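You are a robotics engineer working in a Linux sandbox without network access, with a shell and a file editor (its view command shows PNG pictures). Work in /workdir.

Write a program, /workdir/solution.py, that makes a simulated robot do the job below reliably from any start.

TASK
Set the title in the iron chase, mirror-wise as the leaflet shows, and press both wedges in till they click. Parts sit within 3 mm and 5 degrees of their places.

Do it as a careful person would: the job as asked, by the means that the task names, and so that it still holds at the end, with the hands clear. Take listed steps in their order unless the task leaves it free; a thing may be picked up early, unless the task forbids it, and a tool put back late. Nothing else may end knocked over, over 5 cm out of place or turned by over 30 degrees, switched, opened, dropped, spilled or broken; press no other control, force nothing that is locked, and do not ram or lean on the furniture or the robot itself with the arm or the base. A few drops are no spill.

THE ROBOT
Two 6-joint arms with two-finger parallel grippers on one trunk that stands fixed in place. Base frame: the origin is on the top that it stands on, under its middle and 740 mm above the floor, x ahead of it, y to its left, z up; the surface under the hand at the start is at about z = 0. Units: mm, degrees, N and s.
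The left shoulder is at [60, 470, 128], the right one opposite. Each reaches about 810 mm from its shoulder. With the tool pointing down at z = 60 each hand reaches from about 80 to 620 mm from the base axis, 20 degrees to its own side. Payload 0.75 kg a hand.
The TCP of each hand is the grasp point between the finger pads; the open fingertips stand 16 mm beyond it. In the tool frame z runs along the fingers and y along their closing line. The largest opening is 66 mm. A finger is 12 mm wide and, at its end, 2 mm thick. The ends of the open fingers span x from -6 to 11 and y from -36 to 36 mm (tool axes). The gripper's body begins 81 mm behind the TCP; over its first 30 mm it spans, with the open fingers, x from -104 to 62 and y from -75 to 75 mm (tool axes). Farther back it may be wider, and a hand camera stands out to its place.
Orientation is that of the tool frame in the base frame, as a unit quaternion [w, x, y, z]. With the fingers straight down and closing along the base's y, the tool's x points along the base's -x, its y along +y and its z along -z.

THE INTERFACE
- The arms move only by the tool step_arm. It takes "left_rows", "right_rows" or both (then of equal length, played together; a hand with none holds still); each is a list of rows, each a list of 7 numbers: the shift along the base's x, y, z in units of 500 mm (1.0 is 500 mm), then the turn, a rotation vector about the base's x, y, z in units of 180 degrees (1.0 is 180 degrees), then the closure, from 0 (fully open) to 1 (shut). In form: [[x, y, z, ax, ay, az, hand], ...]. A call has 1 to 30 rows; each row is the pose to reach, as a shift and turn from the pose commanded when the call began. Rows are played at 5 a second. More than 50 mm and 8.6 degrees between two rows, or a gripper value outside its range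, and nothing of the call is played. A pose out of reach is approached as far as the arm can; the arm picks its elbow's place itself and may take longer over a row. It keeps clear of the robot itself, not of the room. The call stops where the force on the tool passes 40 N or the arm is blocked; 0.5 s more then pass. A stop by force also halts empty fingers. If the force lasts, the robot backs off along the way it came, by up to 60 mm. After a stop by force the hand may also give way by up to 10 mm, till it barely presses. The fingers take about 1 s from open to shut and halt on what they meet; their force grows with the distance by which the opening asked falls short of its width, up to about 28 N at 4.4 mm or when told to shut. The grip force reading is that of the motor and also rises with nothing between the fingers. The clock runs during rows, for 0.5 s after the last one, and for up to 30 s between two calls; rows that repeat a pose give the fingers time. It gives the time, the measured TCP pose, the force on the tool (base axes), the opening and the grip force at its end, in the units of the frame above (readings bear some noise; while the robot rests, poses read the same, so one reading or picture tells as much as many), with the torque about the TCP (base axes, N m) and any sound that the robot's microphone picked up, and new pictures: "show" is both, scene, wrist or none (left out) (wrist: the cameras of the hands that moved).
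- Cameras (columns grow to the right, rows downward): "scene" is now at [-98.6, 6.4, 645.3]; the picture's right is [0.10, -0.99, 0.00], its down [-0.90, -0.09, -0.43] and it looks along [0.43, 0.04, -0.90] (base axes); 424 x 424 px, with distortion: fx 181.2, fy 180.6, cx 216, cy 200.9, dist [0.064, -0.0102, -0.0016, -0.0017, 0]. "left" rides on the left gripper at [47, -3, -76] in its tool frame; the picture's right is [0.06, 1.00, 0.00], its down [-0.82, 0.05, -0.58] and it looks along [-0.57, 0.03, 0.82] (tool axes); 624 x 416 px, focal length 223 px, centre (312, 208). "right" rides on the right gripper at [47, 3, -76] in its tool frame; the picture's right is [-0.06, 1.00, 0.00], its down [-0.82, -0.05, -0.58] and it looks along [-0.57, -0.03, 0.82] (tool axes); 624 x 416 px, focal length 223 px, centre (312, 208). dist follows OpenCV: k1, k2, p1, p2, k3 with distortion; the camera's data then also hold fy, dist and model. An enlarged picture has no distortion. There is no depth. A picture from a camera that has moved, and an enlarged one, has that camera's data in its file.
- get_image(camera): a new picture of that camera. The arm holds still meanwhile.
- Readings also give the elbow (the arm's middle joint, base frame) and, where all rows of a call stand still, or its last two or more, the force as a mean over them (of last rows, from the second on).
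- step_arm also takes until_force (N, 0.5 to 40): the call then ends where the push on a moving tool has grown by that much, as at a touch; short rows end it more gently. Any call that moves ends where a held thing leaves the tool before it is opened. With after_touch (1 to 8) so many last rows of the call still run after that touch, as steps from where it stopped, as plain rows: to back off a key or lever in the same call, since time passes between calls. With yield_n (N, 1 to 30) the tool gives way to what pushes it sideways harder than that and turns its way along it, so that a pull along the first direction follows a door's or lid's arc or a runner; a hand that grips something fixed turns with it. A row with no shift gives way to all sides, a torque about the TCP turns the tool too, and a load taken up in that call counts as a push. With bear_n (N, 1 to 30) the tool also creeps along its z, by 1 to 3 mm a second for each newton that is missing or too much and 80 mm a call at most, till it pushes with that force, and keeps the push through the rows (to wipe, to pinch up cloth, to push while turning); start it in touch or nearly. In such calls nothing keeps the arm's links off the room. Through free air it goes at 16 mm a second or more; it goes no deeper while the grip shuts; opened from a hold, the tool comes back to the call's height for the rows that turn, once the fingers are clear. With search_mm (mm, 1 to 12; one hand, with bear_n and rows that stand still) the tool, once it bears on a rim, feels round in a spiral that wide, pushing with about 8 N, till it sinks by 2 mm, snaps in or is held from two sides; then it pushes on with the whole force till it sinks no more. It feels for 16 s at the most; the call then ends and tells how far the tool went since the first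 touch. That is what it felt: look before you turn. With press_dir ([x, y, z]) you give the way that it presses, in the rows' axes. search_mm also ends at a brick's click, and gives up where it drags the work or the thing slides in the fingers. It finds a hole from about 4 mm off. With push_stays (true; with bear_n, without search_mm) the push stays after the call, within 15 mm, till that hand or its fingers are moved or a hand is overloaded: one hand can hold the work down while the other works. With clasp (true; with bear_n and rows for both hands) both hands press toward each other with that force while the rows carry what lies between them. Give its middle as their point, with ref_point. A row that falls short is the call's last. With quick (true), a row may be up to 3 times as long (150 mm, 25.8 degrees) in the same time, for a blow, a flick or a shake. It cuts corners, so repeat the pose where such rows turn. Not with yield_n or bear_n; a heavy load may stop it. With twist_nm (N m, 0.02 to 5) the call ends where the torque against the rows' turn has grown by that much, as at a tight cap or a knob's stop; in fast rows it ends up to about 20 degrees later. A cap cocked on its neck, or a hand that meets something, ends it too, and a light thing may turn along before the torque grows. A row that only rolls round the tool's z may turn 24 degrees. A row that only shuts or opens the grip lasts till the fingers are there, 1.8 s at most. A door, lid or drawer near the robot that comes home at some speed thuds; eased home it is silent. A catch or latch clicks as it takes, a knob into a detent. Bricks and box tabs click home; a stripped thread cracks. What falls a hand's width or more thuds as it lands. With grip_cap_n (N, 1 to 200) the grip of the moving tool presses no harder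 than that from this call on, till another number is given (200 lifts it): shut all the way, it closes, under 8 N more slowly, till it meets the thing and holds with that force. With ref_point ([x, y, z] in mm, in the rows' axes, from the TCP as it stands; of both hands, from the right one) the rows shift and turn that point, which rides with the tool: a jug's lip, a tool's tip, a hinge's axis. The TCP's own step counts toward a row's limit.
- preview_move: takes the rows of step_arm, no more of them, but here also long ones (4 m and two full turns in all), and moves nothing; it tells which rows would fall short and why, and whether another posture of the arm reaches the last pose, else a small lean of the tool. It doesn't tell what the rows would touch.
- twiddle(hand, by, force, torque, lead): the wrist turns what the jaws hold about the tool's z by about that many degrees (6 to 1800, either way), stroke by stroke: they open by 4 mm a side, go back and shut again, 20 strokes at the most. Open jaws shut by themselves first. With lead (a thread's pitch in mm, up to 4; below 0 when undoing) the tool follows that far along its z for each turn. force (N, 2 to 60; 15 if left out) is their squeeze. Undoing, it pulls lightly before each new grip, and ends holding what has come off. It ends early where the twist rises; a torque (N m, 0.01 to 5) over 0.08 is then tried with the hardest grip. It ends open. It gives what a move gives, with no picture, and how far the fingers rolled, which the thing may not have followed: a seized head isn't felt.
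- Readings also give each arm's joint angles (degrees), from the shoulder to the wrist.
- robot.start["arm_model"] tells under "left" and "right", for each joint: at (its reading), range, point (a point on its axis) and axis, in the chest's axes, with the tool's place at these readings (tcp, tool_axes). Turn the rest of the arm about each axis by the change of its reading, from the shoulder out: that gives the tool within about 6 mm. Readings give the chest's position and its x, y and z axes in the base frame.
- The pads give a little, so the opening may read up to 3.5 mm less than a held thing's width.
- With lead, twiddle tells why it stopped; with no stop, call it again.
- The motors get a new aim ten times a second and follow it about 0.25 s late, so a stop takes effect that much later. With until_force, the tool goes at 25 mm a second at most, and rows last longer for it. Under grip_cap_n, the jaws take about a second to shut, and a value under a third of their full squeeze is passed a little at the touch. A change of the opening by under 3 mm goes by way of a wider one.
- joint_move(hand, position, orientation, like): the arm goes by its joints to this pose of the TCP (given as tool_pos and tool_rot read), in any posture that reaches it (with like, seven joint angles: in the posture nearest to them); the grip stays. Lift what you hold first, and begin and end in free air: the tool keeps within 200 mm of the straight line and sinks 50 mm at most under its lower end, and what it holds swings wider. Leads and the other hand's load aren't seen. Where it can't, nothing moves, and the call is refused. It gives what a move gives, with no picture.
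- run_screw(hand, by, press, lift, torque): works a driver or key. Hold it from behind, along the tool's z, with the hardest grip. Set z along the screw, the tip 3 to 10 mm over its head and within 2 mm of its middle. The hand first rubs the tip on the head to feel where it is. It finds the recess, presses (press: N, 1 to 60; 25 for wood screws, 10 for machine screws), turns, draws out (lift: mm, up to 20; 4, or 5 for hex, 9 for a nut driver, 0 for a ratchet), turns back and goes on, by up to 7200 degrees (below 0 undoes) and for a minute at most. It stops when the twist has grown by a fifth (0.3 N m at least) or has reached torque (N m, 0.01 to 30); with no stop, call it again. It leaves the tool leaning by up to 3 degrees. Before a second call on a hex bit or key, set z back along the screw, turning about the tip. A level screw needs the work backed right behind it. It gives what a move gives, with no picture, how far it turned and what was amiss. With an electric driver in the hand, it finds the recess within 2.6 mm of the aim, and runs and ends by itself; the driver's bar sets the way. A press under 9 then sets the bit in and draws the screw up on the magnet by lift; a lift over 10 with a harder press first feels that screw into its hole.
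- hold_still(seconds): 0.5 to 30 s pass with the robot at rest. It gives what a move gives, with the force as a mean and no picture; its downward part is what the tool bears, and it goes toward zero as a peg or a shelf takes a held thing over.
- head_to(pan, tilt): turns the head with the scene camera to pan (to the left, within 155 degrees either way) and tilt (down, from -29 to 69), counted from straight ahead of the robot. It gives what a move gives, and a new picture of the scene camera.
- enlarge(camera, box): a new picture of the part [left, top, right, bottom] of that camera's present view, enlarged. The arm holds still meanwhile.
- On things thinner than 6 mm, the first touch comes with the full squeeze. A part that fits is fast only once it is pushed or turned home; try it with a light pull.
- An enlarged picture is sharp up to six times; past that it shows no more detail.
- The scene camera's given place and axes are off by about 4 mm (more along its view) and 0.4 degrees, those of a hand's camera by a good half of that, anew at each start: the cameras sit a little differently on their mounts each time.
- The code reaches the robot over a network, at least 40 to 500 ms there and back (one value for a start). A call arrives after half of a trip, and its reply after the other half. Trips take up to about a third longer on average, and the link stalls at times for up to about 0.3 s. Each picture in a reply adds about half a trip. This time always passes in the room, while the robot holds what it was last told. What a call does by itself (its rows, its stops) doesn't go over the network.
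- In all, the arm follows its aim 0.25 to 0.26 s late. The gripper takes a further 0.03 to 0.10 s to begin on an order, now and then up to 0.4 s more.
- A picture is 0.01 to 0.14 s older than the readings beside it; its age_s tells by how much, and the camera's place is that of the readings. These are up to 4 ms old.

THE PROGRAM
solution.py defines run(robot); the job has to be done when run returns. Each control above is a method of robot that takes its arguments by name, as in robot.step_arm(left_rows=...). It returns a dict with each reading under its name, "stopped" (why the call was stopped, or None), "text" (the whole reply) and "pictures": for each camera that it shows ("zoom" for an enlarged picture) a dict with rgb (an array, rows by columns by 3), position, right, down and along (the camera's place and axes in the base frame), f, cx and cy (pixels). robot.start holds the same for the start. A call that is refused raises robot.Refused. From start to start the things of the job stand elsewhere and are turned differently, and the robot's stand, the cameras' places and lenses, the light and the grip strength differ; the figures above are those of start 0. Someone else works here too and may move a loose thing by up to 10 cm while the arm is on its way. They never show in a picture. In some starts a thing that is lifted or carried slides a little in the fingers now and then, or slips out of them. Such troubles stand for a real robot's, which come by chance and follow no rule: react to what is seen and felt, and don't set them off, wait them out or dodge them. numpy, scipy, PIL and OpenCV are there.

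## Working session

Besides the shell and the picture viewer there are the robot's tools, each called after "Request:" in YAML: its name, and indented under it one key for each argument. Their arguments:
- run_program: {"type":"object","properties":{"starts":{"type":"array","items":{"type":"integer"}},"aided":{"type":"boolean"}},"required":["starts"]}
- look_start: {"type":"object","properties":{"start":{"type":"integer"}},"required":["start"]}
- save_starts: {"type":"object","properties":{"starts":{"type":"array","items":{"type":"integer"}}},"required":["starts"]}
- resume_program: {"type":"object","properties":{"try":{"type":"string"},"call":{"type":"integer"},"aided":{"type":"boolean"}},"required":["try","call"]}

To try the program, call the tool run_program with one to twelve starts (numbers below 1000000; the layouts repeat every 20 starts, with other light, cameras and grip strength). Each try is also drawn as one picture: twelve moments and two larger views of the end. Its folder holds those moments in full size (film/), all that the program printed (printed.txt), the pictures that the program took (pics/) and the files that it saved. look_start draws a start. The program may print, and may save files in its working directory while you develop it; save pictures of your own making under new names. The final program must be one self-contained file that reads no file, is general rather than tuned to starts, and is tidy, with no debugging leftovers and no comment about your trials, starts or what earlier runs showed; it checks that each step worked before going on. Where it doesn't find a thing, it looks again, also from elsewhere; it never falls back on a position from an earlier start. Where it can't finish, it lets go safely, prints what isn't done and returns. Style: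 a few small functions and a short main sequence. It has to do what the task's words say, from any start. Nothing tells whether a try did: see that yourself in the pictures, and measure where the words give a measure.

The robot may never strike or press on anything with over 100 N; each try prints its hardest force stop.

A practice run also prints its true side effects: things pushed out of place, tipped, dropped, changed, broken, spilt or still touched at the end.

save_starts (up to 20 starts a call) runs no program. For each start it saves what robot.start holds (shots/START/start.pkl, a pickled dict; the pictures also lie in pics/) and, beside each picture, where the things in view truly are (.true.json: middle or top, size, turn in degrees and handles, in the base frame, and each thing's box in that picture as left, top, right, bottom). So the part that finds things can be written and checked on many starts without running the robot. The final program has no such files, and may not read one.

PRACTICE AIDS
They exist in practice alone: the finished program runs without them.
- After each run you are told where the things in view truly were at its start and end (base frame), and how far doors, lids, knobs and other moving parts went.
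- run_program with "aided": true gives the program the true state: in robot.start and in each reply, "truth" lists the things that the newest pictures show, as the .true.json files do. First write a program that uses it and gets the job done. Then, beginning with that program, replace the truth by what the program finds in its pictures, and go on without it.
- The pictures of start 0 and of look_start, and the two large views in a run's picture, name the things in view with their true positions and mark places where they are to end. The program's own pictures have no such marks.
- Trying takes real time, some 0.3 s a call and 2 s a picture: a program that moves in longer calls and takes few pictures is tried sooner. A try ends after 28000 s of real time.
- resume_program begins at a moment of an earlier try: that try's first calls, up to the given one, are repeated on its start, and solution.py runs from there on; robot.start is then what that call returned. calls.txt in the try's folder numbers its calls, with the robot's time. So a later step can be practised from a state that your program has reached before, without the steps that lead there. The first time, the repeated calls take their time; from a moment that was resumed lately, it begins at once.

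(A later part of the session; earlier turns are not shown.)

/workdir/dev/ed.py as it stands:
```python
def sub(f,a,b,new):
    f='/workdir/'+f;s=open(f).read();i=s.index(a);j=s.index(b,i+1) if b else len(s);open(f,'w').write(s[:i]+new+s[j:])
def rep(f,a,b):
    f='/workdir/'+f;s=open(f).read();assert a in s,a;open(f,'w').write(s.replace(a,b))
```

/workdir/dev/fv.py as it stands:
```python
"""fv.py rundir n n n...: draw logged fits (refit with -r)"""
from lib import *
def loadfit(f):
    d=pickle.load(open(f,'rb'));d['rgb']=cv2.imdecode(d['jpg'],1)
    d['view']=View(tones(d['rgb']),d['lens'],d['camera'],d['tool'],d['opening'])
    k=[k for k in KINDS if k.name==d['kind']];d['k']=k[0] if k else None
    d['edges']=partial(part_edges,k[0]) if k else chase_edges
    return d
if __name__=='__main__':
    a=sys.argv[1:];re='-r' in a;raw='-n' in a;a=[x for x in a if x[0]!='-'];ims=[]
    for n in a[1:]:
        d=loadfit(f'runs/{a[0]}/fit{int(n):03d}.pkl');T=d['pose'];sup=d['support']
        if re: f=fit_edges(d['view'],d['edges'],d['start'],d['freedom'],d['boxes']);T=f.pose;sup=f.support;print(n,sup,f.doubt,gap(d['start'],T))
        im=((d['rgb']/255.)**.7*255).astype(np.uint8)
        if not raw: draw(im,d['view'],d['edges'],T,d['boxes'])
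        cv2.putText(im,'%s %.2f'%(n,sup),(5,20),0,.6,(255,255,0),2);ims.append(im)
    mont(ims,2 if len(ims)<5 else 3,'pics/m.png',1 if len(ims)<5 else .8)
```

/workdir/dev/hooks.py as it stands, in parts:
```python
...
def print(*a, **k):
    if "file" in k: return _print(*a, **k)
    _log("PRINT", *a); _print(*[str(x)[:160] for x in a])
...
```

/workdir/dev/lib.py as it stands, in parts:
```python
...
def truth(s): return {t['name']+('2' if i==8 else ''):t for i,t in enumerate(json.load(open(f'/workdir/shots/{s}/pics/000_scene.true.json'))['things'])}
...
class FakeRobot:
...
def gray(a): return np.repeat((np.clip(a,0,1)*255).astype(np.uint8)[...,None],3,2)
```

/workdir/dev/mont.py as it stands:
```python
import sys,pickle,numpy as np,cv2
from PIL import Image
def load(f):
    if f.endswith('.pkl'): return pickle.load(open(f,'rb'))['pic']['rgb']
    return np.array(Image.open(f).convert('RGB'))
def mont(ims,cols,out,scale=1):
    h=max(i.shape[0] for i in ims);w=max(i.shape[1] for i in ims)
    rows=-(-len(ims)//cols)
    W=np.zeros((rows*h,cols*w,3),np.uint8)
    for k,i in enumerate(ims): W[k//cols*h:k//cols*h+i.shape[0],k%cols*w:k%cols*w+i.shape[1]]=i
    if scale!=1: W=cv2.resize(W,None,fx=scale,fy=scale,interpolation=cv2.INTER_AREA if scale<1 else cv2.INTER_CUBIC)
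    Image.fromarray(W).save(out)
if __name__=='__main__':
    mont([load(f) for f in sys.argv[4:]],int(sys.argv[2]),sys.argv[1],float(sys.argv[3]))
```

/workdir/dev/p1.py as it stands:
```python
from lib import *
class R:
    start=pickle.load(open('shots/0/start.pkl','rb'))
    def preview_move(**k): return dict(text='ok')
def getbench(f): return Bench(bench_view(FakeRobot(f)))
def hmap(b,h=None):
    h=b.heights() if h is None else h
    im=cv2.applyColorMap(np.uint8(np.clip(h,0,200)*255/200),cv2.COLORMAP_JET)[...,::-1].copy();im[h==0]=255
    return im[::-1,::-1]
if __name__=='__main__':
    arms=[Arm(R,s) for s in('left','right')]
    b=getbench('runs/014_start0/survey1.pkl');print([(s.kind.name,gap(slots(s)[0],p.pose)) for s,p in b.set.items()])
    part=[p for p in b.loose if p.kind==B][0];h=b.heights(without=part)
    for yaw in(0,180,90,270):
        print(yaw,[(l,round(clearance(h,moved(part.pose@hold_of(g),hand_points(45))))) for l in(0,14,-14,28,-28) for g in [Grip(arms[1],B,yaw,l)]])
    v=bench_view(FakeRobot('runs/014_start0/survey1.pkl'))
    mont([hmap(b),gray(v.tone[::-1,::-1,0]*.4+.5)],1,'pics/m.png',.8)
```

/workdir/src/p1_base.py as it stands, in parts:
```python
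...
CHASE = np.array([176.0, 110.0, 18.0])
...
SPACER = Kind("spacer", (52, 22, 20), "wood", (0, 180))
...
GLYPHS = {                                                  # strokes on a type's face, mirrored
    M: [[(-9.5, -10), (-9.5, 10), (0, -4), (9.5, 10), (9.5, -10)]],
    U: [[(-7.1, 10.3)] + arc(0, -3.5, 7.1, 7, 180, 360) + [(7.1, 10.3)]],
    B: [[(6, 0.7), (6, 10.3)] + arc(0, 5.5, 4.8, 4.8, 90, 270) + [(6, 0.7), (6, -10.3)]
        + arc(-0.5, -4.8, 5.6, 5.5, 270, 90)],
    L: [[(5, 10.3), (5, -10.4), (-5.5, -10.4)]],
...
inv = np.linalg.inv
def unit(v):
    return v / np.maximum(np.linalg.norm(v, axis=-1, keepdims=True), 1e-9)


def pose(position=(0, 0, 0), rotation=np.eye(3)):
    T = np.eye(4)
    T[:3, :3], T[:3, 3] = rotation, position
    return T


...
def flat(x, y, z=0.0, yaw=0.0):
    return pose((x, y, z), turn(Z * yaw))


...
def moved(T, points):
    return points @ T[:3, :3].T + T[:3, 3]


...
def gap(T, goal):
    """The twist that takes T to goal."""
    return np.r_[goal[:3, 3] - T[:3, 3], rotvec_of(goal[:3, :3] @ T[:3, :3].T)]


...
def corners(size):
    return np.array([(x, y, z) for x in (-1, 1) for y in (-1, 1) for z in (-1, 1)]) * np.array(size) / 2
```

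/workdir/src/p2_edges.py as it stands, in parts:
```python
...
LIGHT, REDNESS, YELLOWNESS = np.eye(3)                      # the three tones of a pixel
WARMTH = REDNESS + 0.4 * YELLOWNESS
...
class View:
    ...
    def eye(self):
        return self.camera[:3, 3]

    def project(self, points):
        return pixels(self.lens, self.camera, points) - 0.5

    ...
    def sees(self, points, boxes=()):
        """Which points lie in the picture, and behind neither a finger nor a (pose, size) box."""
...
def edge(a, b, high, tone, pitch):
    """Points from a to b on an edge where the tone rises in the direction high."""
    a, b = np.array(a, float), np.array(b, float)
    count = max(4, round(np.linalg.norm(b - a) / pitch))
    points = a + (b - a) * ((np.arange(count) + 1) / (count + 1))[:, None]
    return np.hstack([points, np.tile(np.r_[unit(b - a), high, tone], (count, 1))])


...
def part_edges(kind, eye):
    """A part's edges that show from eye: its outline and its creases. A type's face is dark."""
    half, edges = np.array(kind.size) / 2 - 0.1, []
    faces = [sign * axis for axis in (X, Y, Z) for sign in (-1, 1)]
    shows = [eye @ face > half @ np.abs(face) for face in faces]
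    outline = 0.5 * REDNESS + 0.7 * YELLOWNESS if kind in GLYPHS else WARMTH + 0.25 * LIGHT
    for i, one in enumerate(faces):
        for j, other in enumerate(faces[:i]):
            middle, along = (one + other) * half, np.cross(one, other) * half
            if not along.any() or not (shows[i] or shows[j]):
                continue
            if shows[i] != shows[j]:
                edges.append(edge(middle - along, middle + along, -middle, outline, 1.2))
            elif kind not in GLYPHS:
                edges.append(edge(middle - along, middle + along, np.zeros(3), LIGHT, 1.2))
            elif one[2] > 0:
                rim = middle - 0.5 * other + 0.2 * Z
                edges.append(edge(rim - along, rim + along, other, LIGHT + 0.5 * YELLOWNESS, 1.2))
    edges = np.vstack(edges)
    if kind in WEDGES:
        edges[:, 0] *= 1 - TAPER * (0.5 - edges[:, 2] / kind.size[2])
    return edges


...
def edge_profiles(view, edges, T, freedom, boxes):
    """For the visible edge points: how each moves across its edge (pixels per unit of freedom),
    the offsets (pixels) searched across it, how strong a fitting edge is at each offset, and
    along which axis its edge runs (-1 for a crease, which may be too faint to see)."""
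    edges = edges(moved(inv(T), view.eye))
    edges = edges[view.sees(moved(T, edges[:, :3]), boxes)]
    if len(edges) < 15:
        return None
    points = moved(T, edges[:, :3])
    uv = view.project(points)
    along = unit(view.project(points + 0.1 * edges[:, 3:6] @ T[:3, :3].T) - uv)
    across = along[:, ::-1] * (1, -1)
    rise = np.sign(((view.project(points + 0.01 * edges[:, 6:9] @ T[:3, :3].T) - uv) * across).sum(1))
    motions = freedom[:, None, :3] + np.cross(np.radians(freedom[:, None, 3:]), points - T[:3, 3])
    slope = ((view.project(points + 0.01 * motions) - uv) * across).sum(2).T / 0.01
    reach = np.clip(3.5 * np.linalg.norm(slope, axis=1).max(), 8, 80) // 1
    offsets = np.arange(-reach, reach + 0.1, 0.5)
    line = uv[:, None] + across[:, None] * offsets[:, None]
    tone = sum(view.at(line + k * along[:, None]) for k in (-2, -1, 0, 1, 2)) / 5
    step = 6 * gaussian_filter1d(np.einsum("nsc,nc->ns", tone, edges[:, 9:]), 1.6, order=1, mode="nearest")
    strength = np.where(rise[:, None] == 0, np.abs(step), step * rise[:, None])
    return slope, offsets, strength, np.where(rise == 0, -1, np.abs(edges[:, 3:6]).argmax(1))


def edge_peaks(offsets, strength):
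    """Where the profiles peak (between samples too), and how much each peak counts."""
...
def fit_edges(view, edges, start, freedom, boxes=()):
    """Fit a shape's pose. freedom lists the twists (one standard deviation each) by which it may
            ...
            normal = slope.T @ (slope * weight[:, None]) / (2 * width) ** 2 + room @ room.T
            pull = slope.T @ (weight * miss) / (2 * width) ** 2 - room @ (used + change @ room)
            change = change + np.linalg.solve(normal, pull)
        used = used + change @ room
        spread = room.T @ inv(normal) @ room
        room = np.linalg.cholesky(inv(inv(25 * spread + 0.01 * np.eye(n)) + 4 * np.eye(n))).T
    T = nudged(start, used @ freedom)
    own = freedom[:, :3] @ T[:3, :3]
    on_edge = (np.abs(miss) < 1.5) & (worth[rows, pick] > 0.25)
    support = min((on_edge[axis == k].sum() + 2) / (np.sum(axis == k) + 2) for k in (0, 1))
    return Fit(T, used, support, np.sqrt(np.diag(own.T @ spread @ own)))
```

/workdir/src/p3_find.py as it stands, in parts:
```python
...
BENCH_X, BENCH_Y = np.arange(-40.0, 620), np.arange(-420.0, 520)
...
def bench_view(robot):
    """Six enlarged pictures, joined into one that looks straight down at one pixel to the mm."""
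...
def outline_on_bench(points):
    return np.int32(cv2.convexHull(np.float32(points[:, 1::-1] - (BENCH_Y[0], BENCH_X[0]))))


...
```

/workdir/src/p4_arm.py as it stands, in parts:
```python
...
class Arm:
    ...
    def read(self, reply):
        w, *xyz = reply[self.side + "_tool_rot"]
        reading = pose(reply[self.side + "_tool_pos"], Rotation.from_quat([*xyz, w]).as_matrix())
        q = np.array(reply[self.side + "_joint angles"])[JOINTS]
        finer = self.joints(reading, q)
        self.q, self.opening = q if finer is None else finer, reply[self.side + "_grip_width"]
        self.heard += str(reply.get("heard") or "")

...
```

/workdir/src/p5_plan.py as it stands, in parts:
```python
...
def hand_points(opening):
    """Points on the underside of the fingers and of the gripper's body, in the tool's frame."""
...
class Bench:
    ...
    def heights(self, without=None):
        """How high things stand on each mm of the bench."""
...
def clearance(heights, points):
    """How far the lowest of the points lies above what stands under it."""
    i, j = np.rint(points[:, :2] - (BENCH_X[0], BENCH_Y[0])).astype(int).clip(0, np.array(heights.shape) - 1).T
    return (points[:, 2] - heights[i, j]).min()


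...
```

View /workdir/pics/m.png

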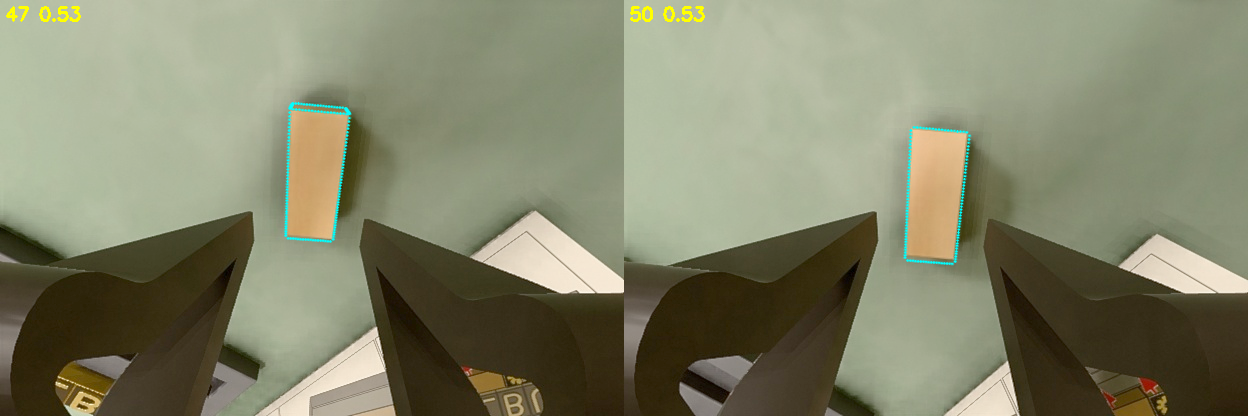

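```bash
cd /workdir && python3 - <<'EOF'
import json,glob
from collections import defaultdict
S=defaultdict(set)
for f in glob.glob('shots/*/pics/*scene.true.json')+glob.glob('shots/*/*.true.json'):
    d=json.load(open(f)); d=d if isinstance(d,list) else d.get('things',d)
    for t in d: S[t['name']].add(tuple(t.get('size',[])))
for k,v in S.items(): print(k,list(v)[:4])
EOF
cat dev/lib.py | head -50; ls runs/019_start0/film; cat dev/p5.py
```

```text
iron chase [(176.0, 110.0, 18.0)]
letter m type [(29.0, 30.0, 23.0)]
letter u type [(25.0, 30.0, 23.0)]
letter b type [(23.0, 30.0, 23.0)]
letter l type [(21.0, 30.0, 23.0)]
letter a type [(27.0, 30.0, 23.0)]
rosette type [(22.0, 22.0, 23.0)]
wooden spacer [(52.0, 22.0, 20.0)]
red wedge [(16.0, 30.0, 22.0)]
orange wedge [(16.0, 22.0, 22.0)]
title leaflet [(420.0, 121.0, 295.0)]
red handle [(24.0, 24.0, 90.0)]
green handle [(24.0, 24.0, 90.0)]
blue handle [(24.0, 24.0, 90.0)]
white handle [(24.0, 24.0, 90.0)]
yellow handle [(24.0, 24.0, 90.0)]
tool leaflet [(420.0, 121.0, 295.0)]
iron tool stand [(250.0, 48.0, 34.0)]
ferrule [(20.0, 19.0, 14.0)]
star head [(27.0, 26.0, 51.0)]
import os;os.chdir("/workdir")
import glob,pickle,json,time,sys
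from PIL import Image
sys.path.insert(0,'/workdir/dev')
for _f in sorted(glob.glob('/workdir/src/p*.py')): exec(compile(open(_f).read(),_f,'exec'))
from mont import mont,load
np.set_printoptions(precision=2,suppress=True,linewidth=200)
def draw(rgb,view,edges,T,boxes=(),col=(0,255,255),s=1):
    e=edges(moved(inv(T),view.eye));P=moved(T,e[:,:3]);uv=view.project(P)[view.sees(P,boxes)]
    for u,v in (uv+.5)*s-.5: cv2.circle(rgb,(int(round(u*16)),int(round(v*16))),12,col,-1,cv2.LINE_AA,4)
    return rgb
def truth(s): return {t['name']+('2' if i==8 else ''):t for i,t in enumerate(json.load(open(f'/workdir/shots/{s}/pics/000_scene.true.json'))['things'])}
def read_pose(r,side):
    q=r[side+'_tool_rot'];return pose(r[side+'_tool_pos'],Rotation.from_quat([*q[1:],q[0]]).as_matrix())
class FakeRobot:
    def __init__(s,f): s.S=pickle.load(open(f,'rb'));s.i=0
    def head_to(s,**k): return dict(pictures=dict(scene=s.S['wide']))
    def enlarge(s,**k): s.i+=1;return dict(pictures=dict(zoom=s.S['tiles'][s.i-1]))
NAME={M:'letter m type',U:'letter u type',B:'letter b type',L:'letter l type',A:'letter a type',ROSETTE:'rosette type',SPACER:'wooden spacer',RED:'red wedge',ORANGE:'orange wedge'}
def gray(a): return np.repeat((np.clip(a,0,1)*255).astype(np.uint8)[...,None],3,2)
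00_0s.png
01_42s.png
02_68s.png
03_108s.png
04_136s.png
05_195s.png
06_248s.png
07_354s.png
08_440s.png
09_538s.png
10_574s.png
11_634s.png
"""height maps with the true obstacles drawn in"""
from p1 import *
import re
fs={}
for f in sorted(glob.glob('runs/008_*/survey.pkl')+glob.glob('runs/*/survey0.pkl')): fs[int(re.search(r'start(\d+)',f)[1])%20]=f
ims=[]
for s,f in sorted(fs.items()):
    if sys.argv[1:] and str(s) not in sys.argv[1:]: continue
    b=getbench(f);im=hmap(b)[::-1,::-1].copy();T=truth(s);off=b.chase[:3,3]-np.r_[T['iron chase']['centre'][:2],0]
    for n,t in T.items():
        if 'leaflet' in n or 'handle' in n: cv2.polylines(im,[outline_on_bench(moved(flat(*t['centre'],t['yaw']),corners(t['size']))+off)],True,(0,0,0),2)
    im=im[::-1,::-1][40:480].copy();cv2.putText(im,str(s),(20,40),0,1.4,(0,0,0),3);ims.append(im)
mont(ims,3,'pics/m.png',.52)
```

```bash
cd /workdir && cat > dev/zm.py <<'EOF'
"""zm.py rundir n...: zoom on the fitted thing, raw and with overlay"""
from fv import *
ims=[]
for n in sys.argv[2:]:
    d=loadfit(f'runs/{sys.argv[1]}/fit{int(n):03d}.pkl');v=d['view'];T=d['pose']
    size=d['k'].size if d['k'] else CHASE
    uv=v.project(moved(T,corners(size)));c=(uv.min(0)+uv.max(0))/2;r=int(np.ptp(uv,axis=0).max()/2+15);s=400/(2*r)
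    im=((d['rgb']/255.)**.7*255).astype(np.uint8)
    z=cv2.warpAffine(im,np.array([[s,0,200-s*c[0]],[0,s,200-s*c[1]]]),(400,400),flags=cv2.INTER_CUBIC)
    e=d['edges'](moved(inv(T),v.eye));P=moved(T,e[:,:3])
    for u in v.project(P)[v.sees(P,d['boxes'])][::2]: cv2.circle(z,tuple(np.int32(((u-c)*s+200)*16)),14,(0,255,255),-1,cv2.LINE_AA,4)
    cv2.putText(z,'%s %.2f'%(n,d['support']),(5,20),0,.6,(255,255,0),2);ims.append(z)
mont(ims,3,'pics/m.png',1)
EOF
python3 dev/zm.py 019_start0 47 50 51; grep -n "spacer" runs/019_start0/log.txt | tail -12 | cut -c1-160
```

```text
199: 529.9   fit 50 spacer  sup 0.53 doubt [0.2 0.1 0.9] chg [-0.7  3.7  5.3  0.3  0.1 -0.8]
200: 529.9 PRINT Looking again: the spacer is not where it was
202: 540.6 PLAN call 233 cpu 1.2 ('spacer', 'left', 180, -12, 'direct')
204: 562.9   fit 51 spacer  sup 0.53 doubt [0.2 0.1 0.7] chg [-2.1  3.9  3.6 -0.  -0.2 -1.1]
205: 562.9 PRINT Looking again: the spacer is not where it was
207: 573.5 PLAN call 246 cpu 1.2 ('spacer', 'left', 180, 0, 'direct')
209: 595.5   fit 52 spacer  sup 0.53 doubt [0.1 0.1 0.8] chg [-1.2  3.8  3.6  0.3  0.  -1. ]
210: 595.5 PRINT Looking again: the spacer is not where it was
212: 606.0 PLAN call 259 cpu 0.7 ('spacer', 'left', 180, 12, 'direct')
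214: 624.9   fit 53 spacer  sup 0.53 doubt [0.2 0.1 0.9] chg [-0.8  3.5  4.9  0.3  0.1 -0.9]
215: 624.9 PRINT Looking again: the spacer is not where it was
217: 634.1 PRINT Not done: spacer, rosette, spacer, orange wedge
```

View /workdir/pics/m.png

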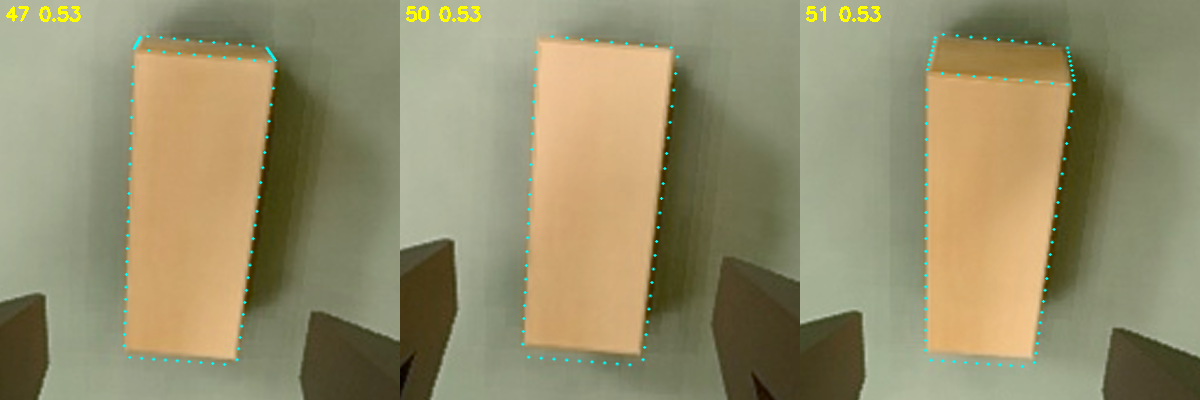

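```bash
cd /workdir && ls runs; cat > dev/b1.py <<'EOF'
"""b1.py glob: refit logged fits; support and residual by class"""
from fv import *
from collections import defaultdict
fs=sorted(f for g in sys.argv[1:] for f in glob.glob(f'runs/{g}/fit*.pkl'))
R=defaultdict(list)
for f in fs:
    d=loadfit(f);v=d['view']
    r=fit_edges(v,d['edges'],d['start'],d['freedom'],d['boxes'])
    pr=edge_profiles(v,d['edges'],r.pose,np.eye(6)*.1,d['boxes'])
    if pr is None: continue
    wh,wo=edge_peaks(pr[1],pr[2]);w=wo/(1+(wh/3)**2);k=w.argmax(1);i=np.arange(len(k));res=np.abs(wh[i,k]).clip(0,3)
    c=('chase' if not d['k'] else 'type' if d['k'] in GLYPHS else d['k'].name)+(' held' if len(d['freedom'])==6 else '')
    R[c].append((r.support,res.mean(),*(gap(d['pose'],r.pose)),f))
for c,a in sorted(R.items()):
    b=np.array([x[:-1] for x in a]);worst=a[b[:,0].argmin()]
    print('%-18s n %3d sup %.2f min %.2f (%s) res %.2f  dz %.2f dxy %.2f'%(c,len(a),b[:,0].mean(),b[:,0].min(),worst[-1][5:-4],b[:,1].mean(),np.median(b[:,4]),np.median(np.hypot(b[:,2],b[:,3]))))
EOF
time python3 dev/b1.py '017*' '018*' '019*'
```

```text
002_start1
003_start7
004_start7
005_start7
006_start0
006_start13
006_start18
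007_start7
008_start10
008_start11
008_start12
008_start16
008_start17
008_start19
008_start3
008_start9
009_start0
010_start0
011_start0
012_start0
013_start0
014_start0
015_start0
016_start0
017_start0
018_start0
019_start0
chase              n  70 sup 0.80 min 0.63 (019_start0/fit046) res 0.78  dz -0.28 dxy 0.25
red wedge          n  22 sup 0.91 min 0.62 (018_start0/fit026) res 0.42  dz 0.00 dxy 0.16
red wedge held     n  18 sup 0.94 min 0.53 (018_start0/fit015) res 0.51  dz -0.06 dxy 0.09
spacer             n   7 sup 0.53 min 0.47 (019_start0/fit051) res 0.80  dz 0.81 dxy 0.16
type               n  22 sup 0.94 min 0.72 (019_start0/fit016) res 0.37  dz -0.44 dxy 0.21
type held          n  39 sup 0.91 min 0.43 (017_start0/fit050) res 0.35  dz -0.26 dxy 0.15
real	0m34.606s
user	1m6.172s
sys	0m0.573s
```

```bash
cd /workdir && cp -r src /tmp/src_bak1 && cat > /tmp/e.py <<'EOF'
exec(open('dev/ed.py').read())
rep('src/p2_edges.py','''    step = 6 * gaussian_filter1d(np.einsum("nsc,nc->ns", tone, edges[:, 9:]), 1.6, order=1, mode="nearest")
''','''    light = np.exp(tone[..., 0])                            # a blurred edge is true in linear tones only
    tone = light * (edges[:, 9:10] + np.einsum("nsc,nc->ns", tone[..., 1:], edges[:, 10:]))
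    step = 6 * gaussian_filter1d(tone, 1.6, order=1, mode="nearest") / gaussian_filter1d(light, 8, mode="nearest")
''')
EOF
python3 /tmp/e.py; python3 dev/b1.py '017*' '018*' '019*'; python3 dev/fv.py 019_start0 47 51 -r
```

```text
chase              n  70 sup 0.74 min 0.56 (018_start0/fit046) res 0.82  dz -0.32 dxy 0.54
red wedge          n  22 sup 0.85 min 0.52 (018_start0/fit026) res 0.49  dz 0.21 dxy 0.24
red wedge held     n  18 sup 0.89 min 0.64 (018_start0/fit052) res 0.66  dz -0.09 dxy 0.30
spacer             n   7 sup 0.94 min 0.61 (019_start0/fit051) res 0.37  dz -3.57 dxy 0.29
type               n  22 sup 0.82 min 0.52 (019_start0/fit034) res 0.57  dz 0.36 dxy 0.11
type held          n  39 sup 0.81 min 0.58 (017_start0/fit049) res 0.49  dz 0.22 dxy 0.11
47 1.0 [0.12 0.11 0.53] [-0.9   3.21 -0.08  0.25  0.25 -0.75]
51 0.6052631578947368 [0.25 0.1  0.46] [-1.8   3.32  0.13  0.39  0.36 -0.83]
```

```bash
cd /workdir && cat > dev/b2.py <<'EOF'
"""b2.py glob: residual (mm, outward in the picture) by class of edge after a refit"""
from fv import *
from collections import defaultdict
fs=sorted(f for g in sys.argv[1:] for f in glob.glob(f'runs/{g}/fit*.pkl'))
R=defaultdict(list)
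for f in fs:
    d=loadfit(f);v=d['view'];T=fit_edges(v,d['edges'],d['start'],d['freedom'],d['boxes']).pose
    eye=moved(inv(T),v.eye);E=d['edges'](eye);E=E[v.sees(moved(T,E[:,:3]),d['boxes'])]
    pr=edge_profiles(v,lambda e:E,T,np.eye(6)*.1,())
    if pr is None: continue
    wh,wo=edge_peaks(pr[1],pr[2]);w=wo/(1+(wh/3)**2);k=w.argmax(1);i=np.arange(len(k));r,w=wh[i,k],wo[i,k]
    P3=moved(T,E[:,:3]);uv=v.project(P3);al=unit(v.project(P3+.1*E[:,3:6]@T[:3,:3].T)-uv);ac=al[:,::-1]*(1,-1)
    mm=moved(inv(v.camera),P3)[:,2]/v.lens['f'];G=defaultdict(list)
    for e,p,u,a,ri,wi,m in zip(E,P3,uv,ac,r,w,mm):
        ax=np.abs(e[3:6]).argmax()
        if d['k']:
            mid=e[:3].copy();mid[ax]=0
            cls='type' if d['k'] in GLYPHS else d['k'].name
            key=(cls,'xyz'[ax],'top' if e[2]>8 and ax<2 else 'bot' if ax<2 else '', 'crease' if not e[6:9].any() else 'rim' if e[9]==1 else 'outl')
            out=mid
        else:
            o=np.zeros(3);o[1-ax]=1
            if abs(e[0])>86.5 or abs(e[1])>53: c=np.zeros(3);nm='outl'
            elif abs(e[0])>75: c=np.array([80.2,24 if e[1]>0 else -28.25,0]);nm='mark'
            else: c=np.array([0,24 if e[1]>0 else -28.25,0]);nm='chan'
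            out=o*np.sign((e[:3]-c)@o)
            key=('chase',nm,'xy'[ax],int(round(e[2])),'near' if (eye-e[:3])@out>0 else 'far')
        sg=np.sign((v.project(p+.01*T[:3,:3]@out)-u)@a)
        G[key].append((ri*sg*m,wi))
    for key,a in G.items():
        if len(a)>3: R[key].append(np.median(a,0))
for key,a in sorted(R.items()):
    a=np.array(a);q=np.percentile(a[:,0],[15,50,85]);print(*key,'n',len(a),'%+.2f (%+.2f %+.2f) w %.2f'%(q[1],q[0],q[2],a[:,1].mean()))
EOF
python3 dev/b2.py '017*' '018*' '019*' > /tmp/lin.txt; cp src/p2_edges.py /tmp/p2_lin.py; cp /tmp/src_bak1/p2_edges.py src/; python3 dev/b2.py '017*' '018*' '019*' > /tmp/log.txt; cp /tmp/p2_lin.py src/p2_edges.py; paste /tmp/lin.txt <(sed 's/.* n [0-9]*//' /tmp/log.txt); wc -l /tmp/lin.txt /tmp/log.txt
```

```text
chase chan x 8 far n 70 -0.24 (-0.48 -0.01) w 0.99	 -0.11 (-0.55 -0.02) w 0.99
chase chan x 16 far n 70 +0.07 (-0.02 +0.49) w 1.00	 +0.12 (-0.02 +0.40) w 1.00
chase chan y 8 far n 55 -0.08 (-0.41 +0.06) w 0.89	 -0.06 (-0.42 +0.07) w 0.89
chase chan y 16 far n 33 +0.33 (+0.07 +0.81) w 1.00	 +0.27 (+0.08 +0.47) w 1.00
chase chan y 16 near n 25 +0.52 (+0.01 +0.88) w 0.99	 +0.41 (-0.06 +0.64) w 1.00
chase mark x 18 far n 35 +0.21 (-0.07 +0.41) w 0.79	 +0.14 (-0.00 +0.25) w 0.85
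chase mark x 18 near n 10 +0.12 (-0.03 +0.38) w 0.89	 +0.20 (+0.06 +0.34) w 0.91
chase mark y 18 far n 58 +0.04 (-0.03 +0.87) w 0.87	 +0.17 (+0.06 +0.42) w 0.91
chase mark y 18 near n 34 +0.09 (-0.48 +0.25) w 0.89	 +0.19 (-0.07 +0.32) w 0.90
chase outl x 18 far n 70 -0.01 (-0.16 +0.06) w 0.86	 -0.06 (-0.19 -0.02) w 0.89
chase outl y 0 near n 7 -0.07 (-0.20 +0.75) w 1.00	 -0.06 (-0.21 +0.05) w 1.00
chase outl y 18 far n 58 -0.54 (-0.77 +0.00) w 0.85	 -0.43 (-0.61 -0.02) w 0.86
chase outl y 18 near n 7 -0.03 (-0.04 +0.03) w 1.00	 -0.02 (-0.06 +0.03) w 0.99
red wedge x top outl n 22 -0.04 (-0.08 +0.02) w 1.00	 -0.04 (-0.08 +0.02) w 1.00
red wedge y bot outl n 40 -0.06 (-0.58 -0.01) w 1.00	 -0.03 (-0.09 +0.00) w 1.00
red wedge y top crease n 40 -0.02 (-0.10 +0.00) w 0.85	 -0.00 (-0.25 +0.04) w 0.85
red wedge y top outl n 40 -0.07 (-0.19 +0.01) w 0.97	 -0.00 (-0.14 +0.06) w 1.00
red wedge z  outl n 40 +0.15 (+0.09 +0.61) w 1.00	 +0.14 (+0.02 +0.41) w 1.00
spacer x top outl n 7 +0.15 (+0.11 +0.16) w 0.99	 +0.18 (+0.12 +0.21) w 0.97
spacer y bot outl n 5 -0.09 (-0.35 -0.08) w 0.95	 +0.10 (+0.02 +0.14) w 0.90
spacer y top crease n 5 +0.02 (-0.01 +0.03) w 0.95	 +0.14 (+0.05 +0.16) w 0.95
spacer y top outl n 7 -0.18 (-0.20 -0.08) w 0.97	 -1.46 (-1.71 -1.00) w 0.95
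spacer z  outl n 5 +0.01 (-0.01 +0.02) w 0.89	 -0.19 (-0.28 -0.06) w 0.88
type x top outl n 53 +0.23 (+0.13 +0.31) w 0.91	 -0.02 (-0.10 +0.08) w 0.99
type y bot outl n 50 +0.01 (-0.07 +0.06) w 0.99	 -0.01 (-0.08 +0.06) w 0.99
type y top outl n 61 +0.04 (-0.00 +0.20) w 0.83	 +0.00 (-0.04 +0.06) w 0.98
type y top rim n 60 +0.02 (+0.01 +0.10) w 1.00	 +0.01 (-0.00 +0.04) w 1.00
type z  outl n 58 -0.08 (-0.20 -0.02) w 0.98	 -0.03 (-0.13 +0.03) w 0.99
  28 /tmp/lin.txt
  28 /tmp/log.txt
  56 total
```

```bash
cd /workdir && cp /tmp/src_bak1/p2_edges.py src/ && for o in "REDNESS + 0.25 * LIGHT" "REDNESS + 0.6 * LIGHT" "WARMTH + LIGHT" "REDNESS - 0.3 * YELLOWNESS + 0.4 * LIGHT"; do cp /tmp/src_bak1/p2_edges.py src/; sed -i "s/else WARMTH + 0.25 \* LIGHT/else $o/" src/p2_edges.py; echo "== $o"; python3 dev/b1.py '018*' '019*' | grep -E "wedge|spacer"; python3 dev/fv.py 019_start0 47 51 -r; done; cp /tmp/src_bak1/p2_edges.py src/
```

```text
== REDNESS + 0.25 * LIGHT
red wedge          n  12 sup 0.99 min 0.92 (018_start0/fit026) res 0.44  dz 0.14 dxy 0.07
red wedge held     n  18 sup 0.94 min 0.54 (018_start0/fit052) res 0.53  dz -0.06 dxy 0.07
spacer             n   7 sup 0.67 min 0.47 (019_start0/fit049) res 0.65  dz -1.08 dxy 0.14
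47 0.7159090909090909 [0.13 0.12 0.94] [-1.04  3.31  1.35  0.24  0.17 -0.73]
51 0.8181818181818182 [0.26 0.11 0.54] [-1.89  3.36  0.54  0.39  0.17 -0.78]
== REDNESS + 0.6 * LIGHT
red wedge          n  12 sup 0.97 min 0.77 (018_start0/fit002) res 0.46  dz 0.20 dxy 0.17
red wedge held     n  18 sup 0.89 min 0.54 (018_start0/fit015) res 0.61  dz -0.18 dxy 0.34
spacer             n   7 sup 0.91 min 0.53 (019_start0/fit051) res 0.40  dz -3.20 dxy 0.25
47 0.9736842105263158 [0.12 0.11 0.55] [-0.93  3.26  0.17  0.27  0.22 -0.79]
51 0.5263157894736842 [0.24 0.1  0.46] [-1.9   3.4   0.41  0.42  0.4  -0.85]
== WARMTH + LIGHT
red wedge          n  12 sup 0.98 min 0.88 (018_start0/fit002) res 0.49  dz -0.01 dxy 0.12
red wedge held     n  18 sup 0.82 min 0.53 (018_start0/fit015) res 0.68  dz -0.18 dxy 0.38
spacer             n   7 sup 0.92 min 0.53 (019_start0/fit051) res 0.41  dz -3.35 dxy 0.26
47 0.9736842105263158 [0.12 0.11 0.54] [-0.93  3.24  0.    0.24  0.23 -0.76]
51 0.5263157894736842 [0.24 0.1  0.46] [-1.9   3.41  0.37  0.45  0.43 -0.86]
== REDNESS - 0.3 * YELLOWNESS + 0.4 * LIGHT
red wedge          n  12 sup 0.96 min 0.73 (018_start0/fit002) res 0.45  dz 0.34 dxy 0.22
red wedge held     n  18 sup 0.90 min 0.54 (018_start0/fit015) res 0.62  dz -0.08 dxy 0.30
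spacer             n   7 sup 0.92 min 0.58 (019_start0/fit051) res 0.39  dz -3.28 dxy 0.23
47 0.9736842105263158 [0.12 0.11 0.55] [-0.93  3.28  0.2   0.29  0.21 -0.84]
51 0.5789473684210527 [0.24 0.1  0.46] [-1.89  3.37  0.43  0.37  0.37 -0.84]
```

```bash
cd /workdir && cat > /tmp/e.py <<'EOF'
exec(open('dev/ed.py').read())
rep('src/p2_edges.py','''    outline = 0.5 * REDNESS + 0.7 * YELLOWNESS if kind in GLYPHS else WARMTH + 0.25 * LIGHT
''','''    outline = 0.5 * REDNESS + 0.7 * YELLOWNESS if kind in GLYPHS else REDNESS + 0.2 * LIGHT
''')
rep('src/p2_edges.py','''                edges.append(edge(middle - along, middle + along, -middle, outline, 1.2))
''','''                bright = kind is SPACER and one[2] > 0
                edges.append(edge(middle - along, middle + along, -middle, outline + 0.5 * bright * LIGHT, 1.2))
''')
rep('src/p2_edges.py','(np.abs(miss) < 1.5) &','(np.abs(miss) < 2) &')
EOF
python3 /tmp/e.py; python3 dev/b1.py '017*' '018*' '019*'; cat dev/p1.py dev/p3.py; python3 dev/p5.py 0 
```

```text
chase              n  70 sup 0.89 min 0.73 (018_start0/fit006) res 0.78  dz -0.28 dxy 0.25
red wedge          n  22 sup 1.00 min 1.00 (017_start0/fit053) res 0.45  dz 0.18 dxy 0.12
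red wedge held     n  18 sup 0.96 min 0.54 (018_start0/fit052) res 0.52  dz -0.04 dxy 0.06
spacer             n   7 sup 0.99 min 0.95 (019_start0/fit049) res 0.36  dz -3.18 dxy 0.19
type               n  22 sup 0.96 min 0.82 (019_start0/fit002) res 0.37  dz -0.44 dxy 0.21
type held          n  39 sup 0.92 min 0.54 (017_start0/fit049) res 0.35  dz -0.26 dxy 0.15
from lib import *
class R:
    start=pickle.load(open('shots/0/start.pkl','rb'))
    def preview_move(**k): return dict(text='ok')
def getbench(f): return Bench(bench_view(FakeRobot(f)))
def hmap(b,h=None):
    h=b.heights() if h is None else h
    im=cv2.applyColorMap(np.uint8(np.clip(h,0,200)*255/200),cv2.COLORMAP_JET)[...,::-1].copy();im[h==0]=255
    return im[::-1,::-1]
if __name__=='__main__':
    arms=[Arm(R,s) for s in('left','right')]
    b=getbench('runs/014_start0/survey1.pkl');print([(s.kind.name,gap(slots(s)[0],p.pose)) for s,p in b.set.items()])
    part=[p for p in b.loose if p.kind==B][0];h=b.heights(without=part)
    for yaw in(0,180,90,270):
        print(yaw,[(l,round(clearance(h,moved(part.pose@hold_of(g),hand_points(45))))) for l in(0,14,-14,28,-28) for g in [Grip(arms[1],B,yaw,l)]])
    v=bench_view(FakeRobot('runs/014_start0/survey1.pkl'))
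    mont([hmap(b),gray(v.tone[::-1,::-1,0]*.4+.5)],1,'pics/m.png',.8)
"""offline plan for every part of saved surveys"""
from p1 import *
import re
fs={}
for f in sorted(glob.glob('runs/008_*/survey.pkl')+glob.glob('runs/*/survey0.pkl')): fs[int(re.search(r'start(\d+)',f)[1])%20]=f
for s,f in sorted(fs.items()):
    if sys.argv[1:] and str(s) not in sys.argv[1:]: continue
    R.start=pickle.load(open(f'shots/{s}/start.pkl','rb'));arms=[Arm(R,x) for x in('left','right')];b=getbench(f);o=[];t0=time.time()
    for st in STEPS:
        try:
            part=[p for p in b.loose if p.kind==st.kind][0];sk=0;g,sl,sp=plan(arms,b,part,st,Counter())
            o.append('%s:%s%d%s%s%s'%(st.kind.name.split()[-1][:3],g.arm.side[0],g.yaw,'L%d'%g.lean if g.lean else '','S%d'%sk if sk else '','' if sp is None else '*'))
        except (Trouble,IndexError) as e: o.append(st.kind.name+' FAIL')
        b.loose=[p for p in b.loose if p is not part];b.set[st]=Part(st.kind,slots(st)[0])
    print(s,*o,[int(b.standing[int(t['centre'][0]+40)-5:,int(t['centre'][1]+420)-5:][:11,:11].min()) for n,t in truth(s).items() if 'handle' in n and t['centre'][1]>-410],'%.0fs'%(time.time()-t0))Traceback (most recent call last):
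  File "/workdir/dev/p5.py", line 9, in <module>
    b=getbench(f);im=hmap(b)[::-1,::-1].copy();T=truth(s);off=b.chase[:3,3]-np.r_[T['iron chase']['centre'][:2],0]
  File "/workdir/dev/p1.py", line 5, in getbench
    def getbench(f): return Bench(bench_view(FakeRobot(f)))
                            ~~~~~^^^^^^^^^^^^^^^^^^^^^^^^^^
TypeError: Bench.__init__() missing 1 required positional argument: 'clicked'
```

View /workdir/pics/m.png

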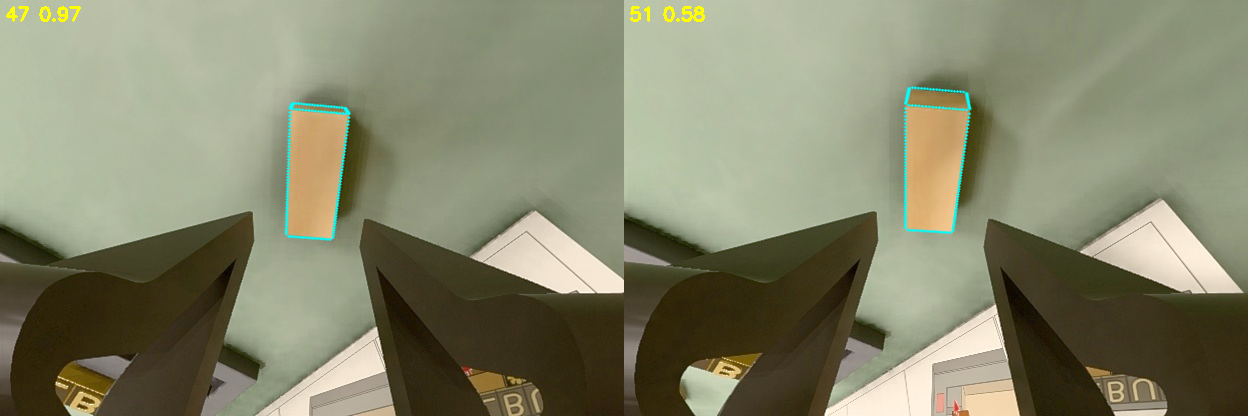

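```bash
cd /workdir && sed -i 's/return Bench(bench_view(FakeRobot(f)))/return Bench(bench_view(FakeRobot(f)),set())/' dev/p1.py && cat > dev/hp.py <<'EOF'
"""hp.py rundir survey fit: hand footprint at a fit on the height map, with the hand's picture"""
from p1 import *
from fv import loadfit
r,sv,n=sys.argv[1:4];f=f'runs/{r}/survey{sv}.pkl';b=getbench(f);d=loadfit(f'runs/{r}/fit{int(n):03d}.pkl')
s=int(r.split('start')[1])%20;T=truth(s)
im=hmap(b)[::-1,::-1].copy()
for nm,t in T.items():
    if 'leaflet' in nm or 'handle' in nm: cv2.polylines(im,[outline_on_bench(moved(flat(*t['centre'],t['yaw']),corners(t['size'])))],True,(0,0,0),1)
P=moved(d['tool'],hand_points(d['opening']));h=b.heights()
for p in P: cv2.circle(im,(int(p[1]-BENCH_Y[0]),int(p[0]-BENCH_X[0])),1,(255,0,255),-1)
print('tool',d['tool'][:3,3],'x axis',d['tool'][:3,0],'z',d['tool'][:3,2],'clearance',clearance(b.standing,P))
c=d['tool'][:3,3];v=bench_view(FakeRobot(f))
crop=lambda a:cv2.resize(cv2.getRectSubPix(a,(300,300),(c[1]-BENCH_Y[0],c[0]-BENCH_X[0]))[::-1,::-1],(416,416))
mont([crop(im),crop(gray(v.tone[...,0]*.4+.5)),d['rgb'][:,104:520]],3,'pics/m.png',1)
EOF
python3 dev/hp.py 019_start0 0 16; sed -n 76,90p runs/019_start0/log.txt | cut -c1-170
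```

```text
tool [ 403.07 -205.15   36.22] x axis [-0.57  0.79 -0.2 ] z [ 0.13 -0.15 -0.98] clearance 13.366554222447931
 179.2 PRINT Looking again: no clear way for the right arm
 189.3   move right n 14 to [148.3 -60.   78.5] miss [ 8.2 -2.4 -7.7 -0.9  0.1 -1.3]  trim [0.59, -0.01] w 29.1
 189.3   fit 18 letter B held sup 1.00 doubt [0.3 0.1 0.3] chg [ 0.  -0.1 -0.1  0.1  0.1 -0.1]
 192.8   move right n 5 to [148.2 -59.9  28.6] miss [ 9.1 -1.8  3.3 -0.3 -0.9 -0.9] touch trim [0.59, -0.01] w 29.1
 196.7   move right n 4 to [155.4 -63.   58.9] miss [ 4.6 -1.7 -4.4 -0.4 -0.2 -0.5]  trim [0.44, -0.07] w 38.5
 204.2   move right n 20 to [ 270. -480.  240.] miss [ 0.6 -3.7 -1.6 -0.1  1.  -1. ]  trim [-0.12, 0.1] w 38.5
 205.6 PLAN call 91 cpu 0.8 ('letter B', 'left', 0, 0, 'direct')
 230.6   move left n 25 to [178.9 -63.9  72.5] miss [ 0.4  1.7 -1.6  0.3  0.3  0.4]  trim [0.37, -0.31] w 43.1
 230.6   fit 19 letter B  sup 1.00 doubt [0.2 0.1 0.6] chg [ 2.1 -0.6  1.3 -0.1 -0.1  1.4]
 233.6   move left n 3 to [180.  -64.3  49.6] miss [-0.9  0.7 -1.2  0.2  0.  -0.4]  trim [0.37, -0.39] w 43.1
 235.9   move left n 3 to [180.  -64.3  27.6] miss [ 0.3  0.3 -0.9 -0.1  0.2 -0.1]  trim [0.38, -0.45] w 43.1
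 235.9   fit 20 letter B  sup 0.82 doubt [0.1 0.1 0.3] chg [-0.9 -0.6  0.8 -0.1 -0.  -0.2]
 241.1   move left n 5 to [179.8 -64.3  72.6] miss [ 1.2  1.2 -4.8  0.4  0.4  0.3]  trim [0.26, -0.56] w 29.4
 241.1   fit 21 letter B held sup 0.99 doubt [0.1 0.1 0.3] chg [-0.   0.1  0.   0.  -0.5  0. ]
 241.1 PICK call 101 cpu 1.1 ('held', array([ 1.8,  0.1, -3.8, -0. , -0.5, -0. ]), 'err', array([ 0.1,  0.4,  0.2, -2.5,  0.5, -6. ]))
```

View /workdir/pics/m.png

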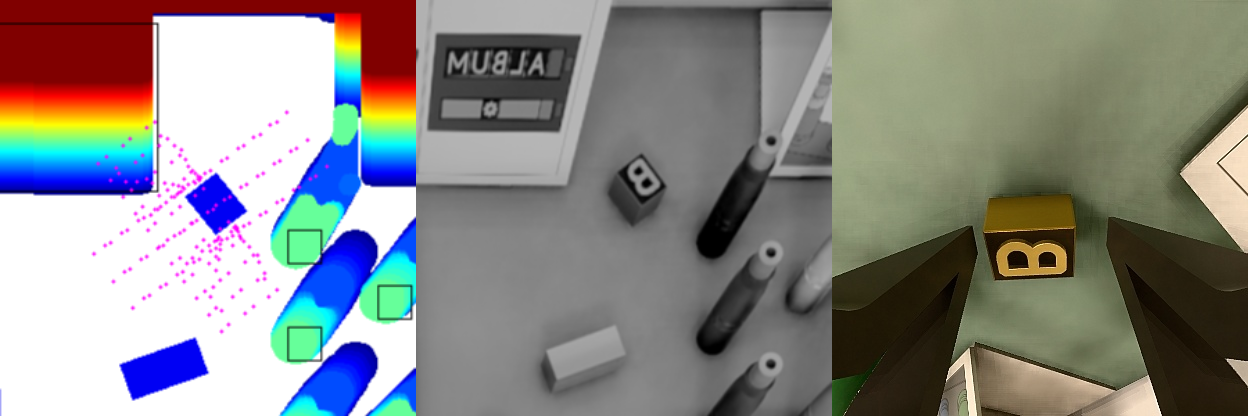

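```bash
cd /workdir && cat >> dev/hp.py <<'EOF'
H=hand_points(d['opening']);cl=np.array([clearance(b.standing,p[None]) for p in P])
for k in np.argsort(cl)[:5]: print(H[k],P[k],round(cl[k]))
print('chase',b.chase[:3,3],T['iron chase']['centre'],[ (p.kind.name,p.pose[:3,3]) for p in b.loose if p.kind==B])
print('row',b.standing[400+40:520+40:10,-150+420])
for nm,t in T.items():
    if 'handle' in nm: print(nm,moved(inv(d['tool']),np.array(t['centre'])+Z*45))
EOF
python3 dev/hp.py 019_start0 0 16; grep -h "PLAN.*letter B" runs/01[0-8]*/log.txt; grep -A8 "PLAN.*letter B" runs/017*/log.txt | cut -c1-150
```

```text
tool [ 403.07 -205.15   36.22] x axis [-0.57  0.79 -0.2 ] z [ 0.13 -0.15 -0.98] clearance 13.366554222447931
[  0.  75. -78.] [ 453.34 -148.93  113.82] 13
[  9.5  -23.75  16.  ] [ 380.55 -214.08   18.24] 18
[  9.5  -21.75  16.  ] [ 382.16 -212.9    18.28] 18
[ 9.5  21.75 16.  ] [ 417.31 -187.28   18.99] 19
[ 9.5  23.75 16.  ] [ 418.93 -186.1    19.02] 19
chase [304.21   4.57   0.  ] [301.0, 1.0, 9.0] [('letter B', array([ 406.41, -210.36,   10.  ]))]
row [  0.    0.   19.6  44.1  68.6  93.1 117.6 142.1 166.6 191.1 215.6 240.1]
green handle [-50.21 -62.94 -45.57]
red handle [ -10.02 -119.5   -54.84]
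blue handle [  30.16 -176.06  -64.12]
white handle [ -78.81 -133.54  -40.82]
 227.5 PLAN call 93 cpu 0.6 ('letter B', 'right', 180, 0, -24, 'direct')
 268.6 PLAN call 114 cpu 0.5 ('letter B', 'right', 180, 0, -24, 'direct')
 320.4 PLAN call 134 cpu 0.6 ('letter B', 'right', 180, 0, -24, 'direct')
 372.8 PLAN call 155 cpu 0.7 ('letter B', 'right', 180, 0, -24, 'direct')
 148.5 PLAN call 65 cpu 0.6 ('letter B', 'right', 0, -12, 'direct')
 148.5 PLAN call 65 cpu 0.6 ('letter B', 'right', 0, -12, 'direct')
 160.4   move left n 34 to [270. 480. 240.] miss [-0.7 -0.8  2.5 -0.1 -0.7 -0.2]  trim [0.47, -0.31] w 38.4
 172.4   move right n 33 to [ 405.1 -209.7   73.6] miss [ 1.6 -1.  -3.1 -0.3  0.  -0. ]  trim [0.04, -0.0] w 43.6
 172.4   fit 21 letter B  sup 1.00 doubt [0.3 0.1 0.5] chg [-0.7 -5.7  3.2 -0.5 -0.2 -2.5]
 175.1   move right n 2 to [ 404.3 -211.9   50.9] miss [-1.4  3.5  2.3  0.6 -0.3  0.5]  trim [0.16, -0.04] w 43.6
 177.0   move right n 1 to [ 404.3 -211.9   50.9] miss [-2.1  3.1  2.   0.2  0.2  0.3]  trim [0.21, 0.02] w 43.6
 178.8   move right n 1 to [ 404.3 -211.9   50.9] miss [-1.7  3.1  0.9  0.3  0.   0.3]  trim [0.23, 0.04] w 43.6
 180.5   move right n 1 to [ 404.3 -211.9   50.9] miss [-3.7  1.8 -0.2 -0.3  0.4  0.4]  trim [0.22, 0.03] w 43.6
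 182.8   move right n 3 to [ 404.3 -211.9   28.9] miss [-1.6  4.6  7.9  0.7 -0.6  0.3]  trim [0.45, 0.06] w 43.6
```

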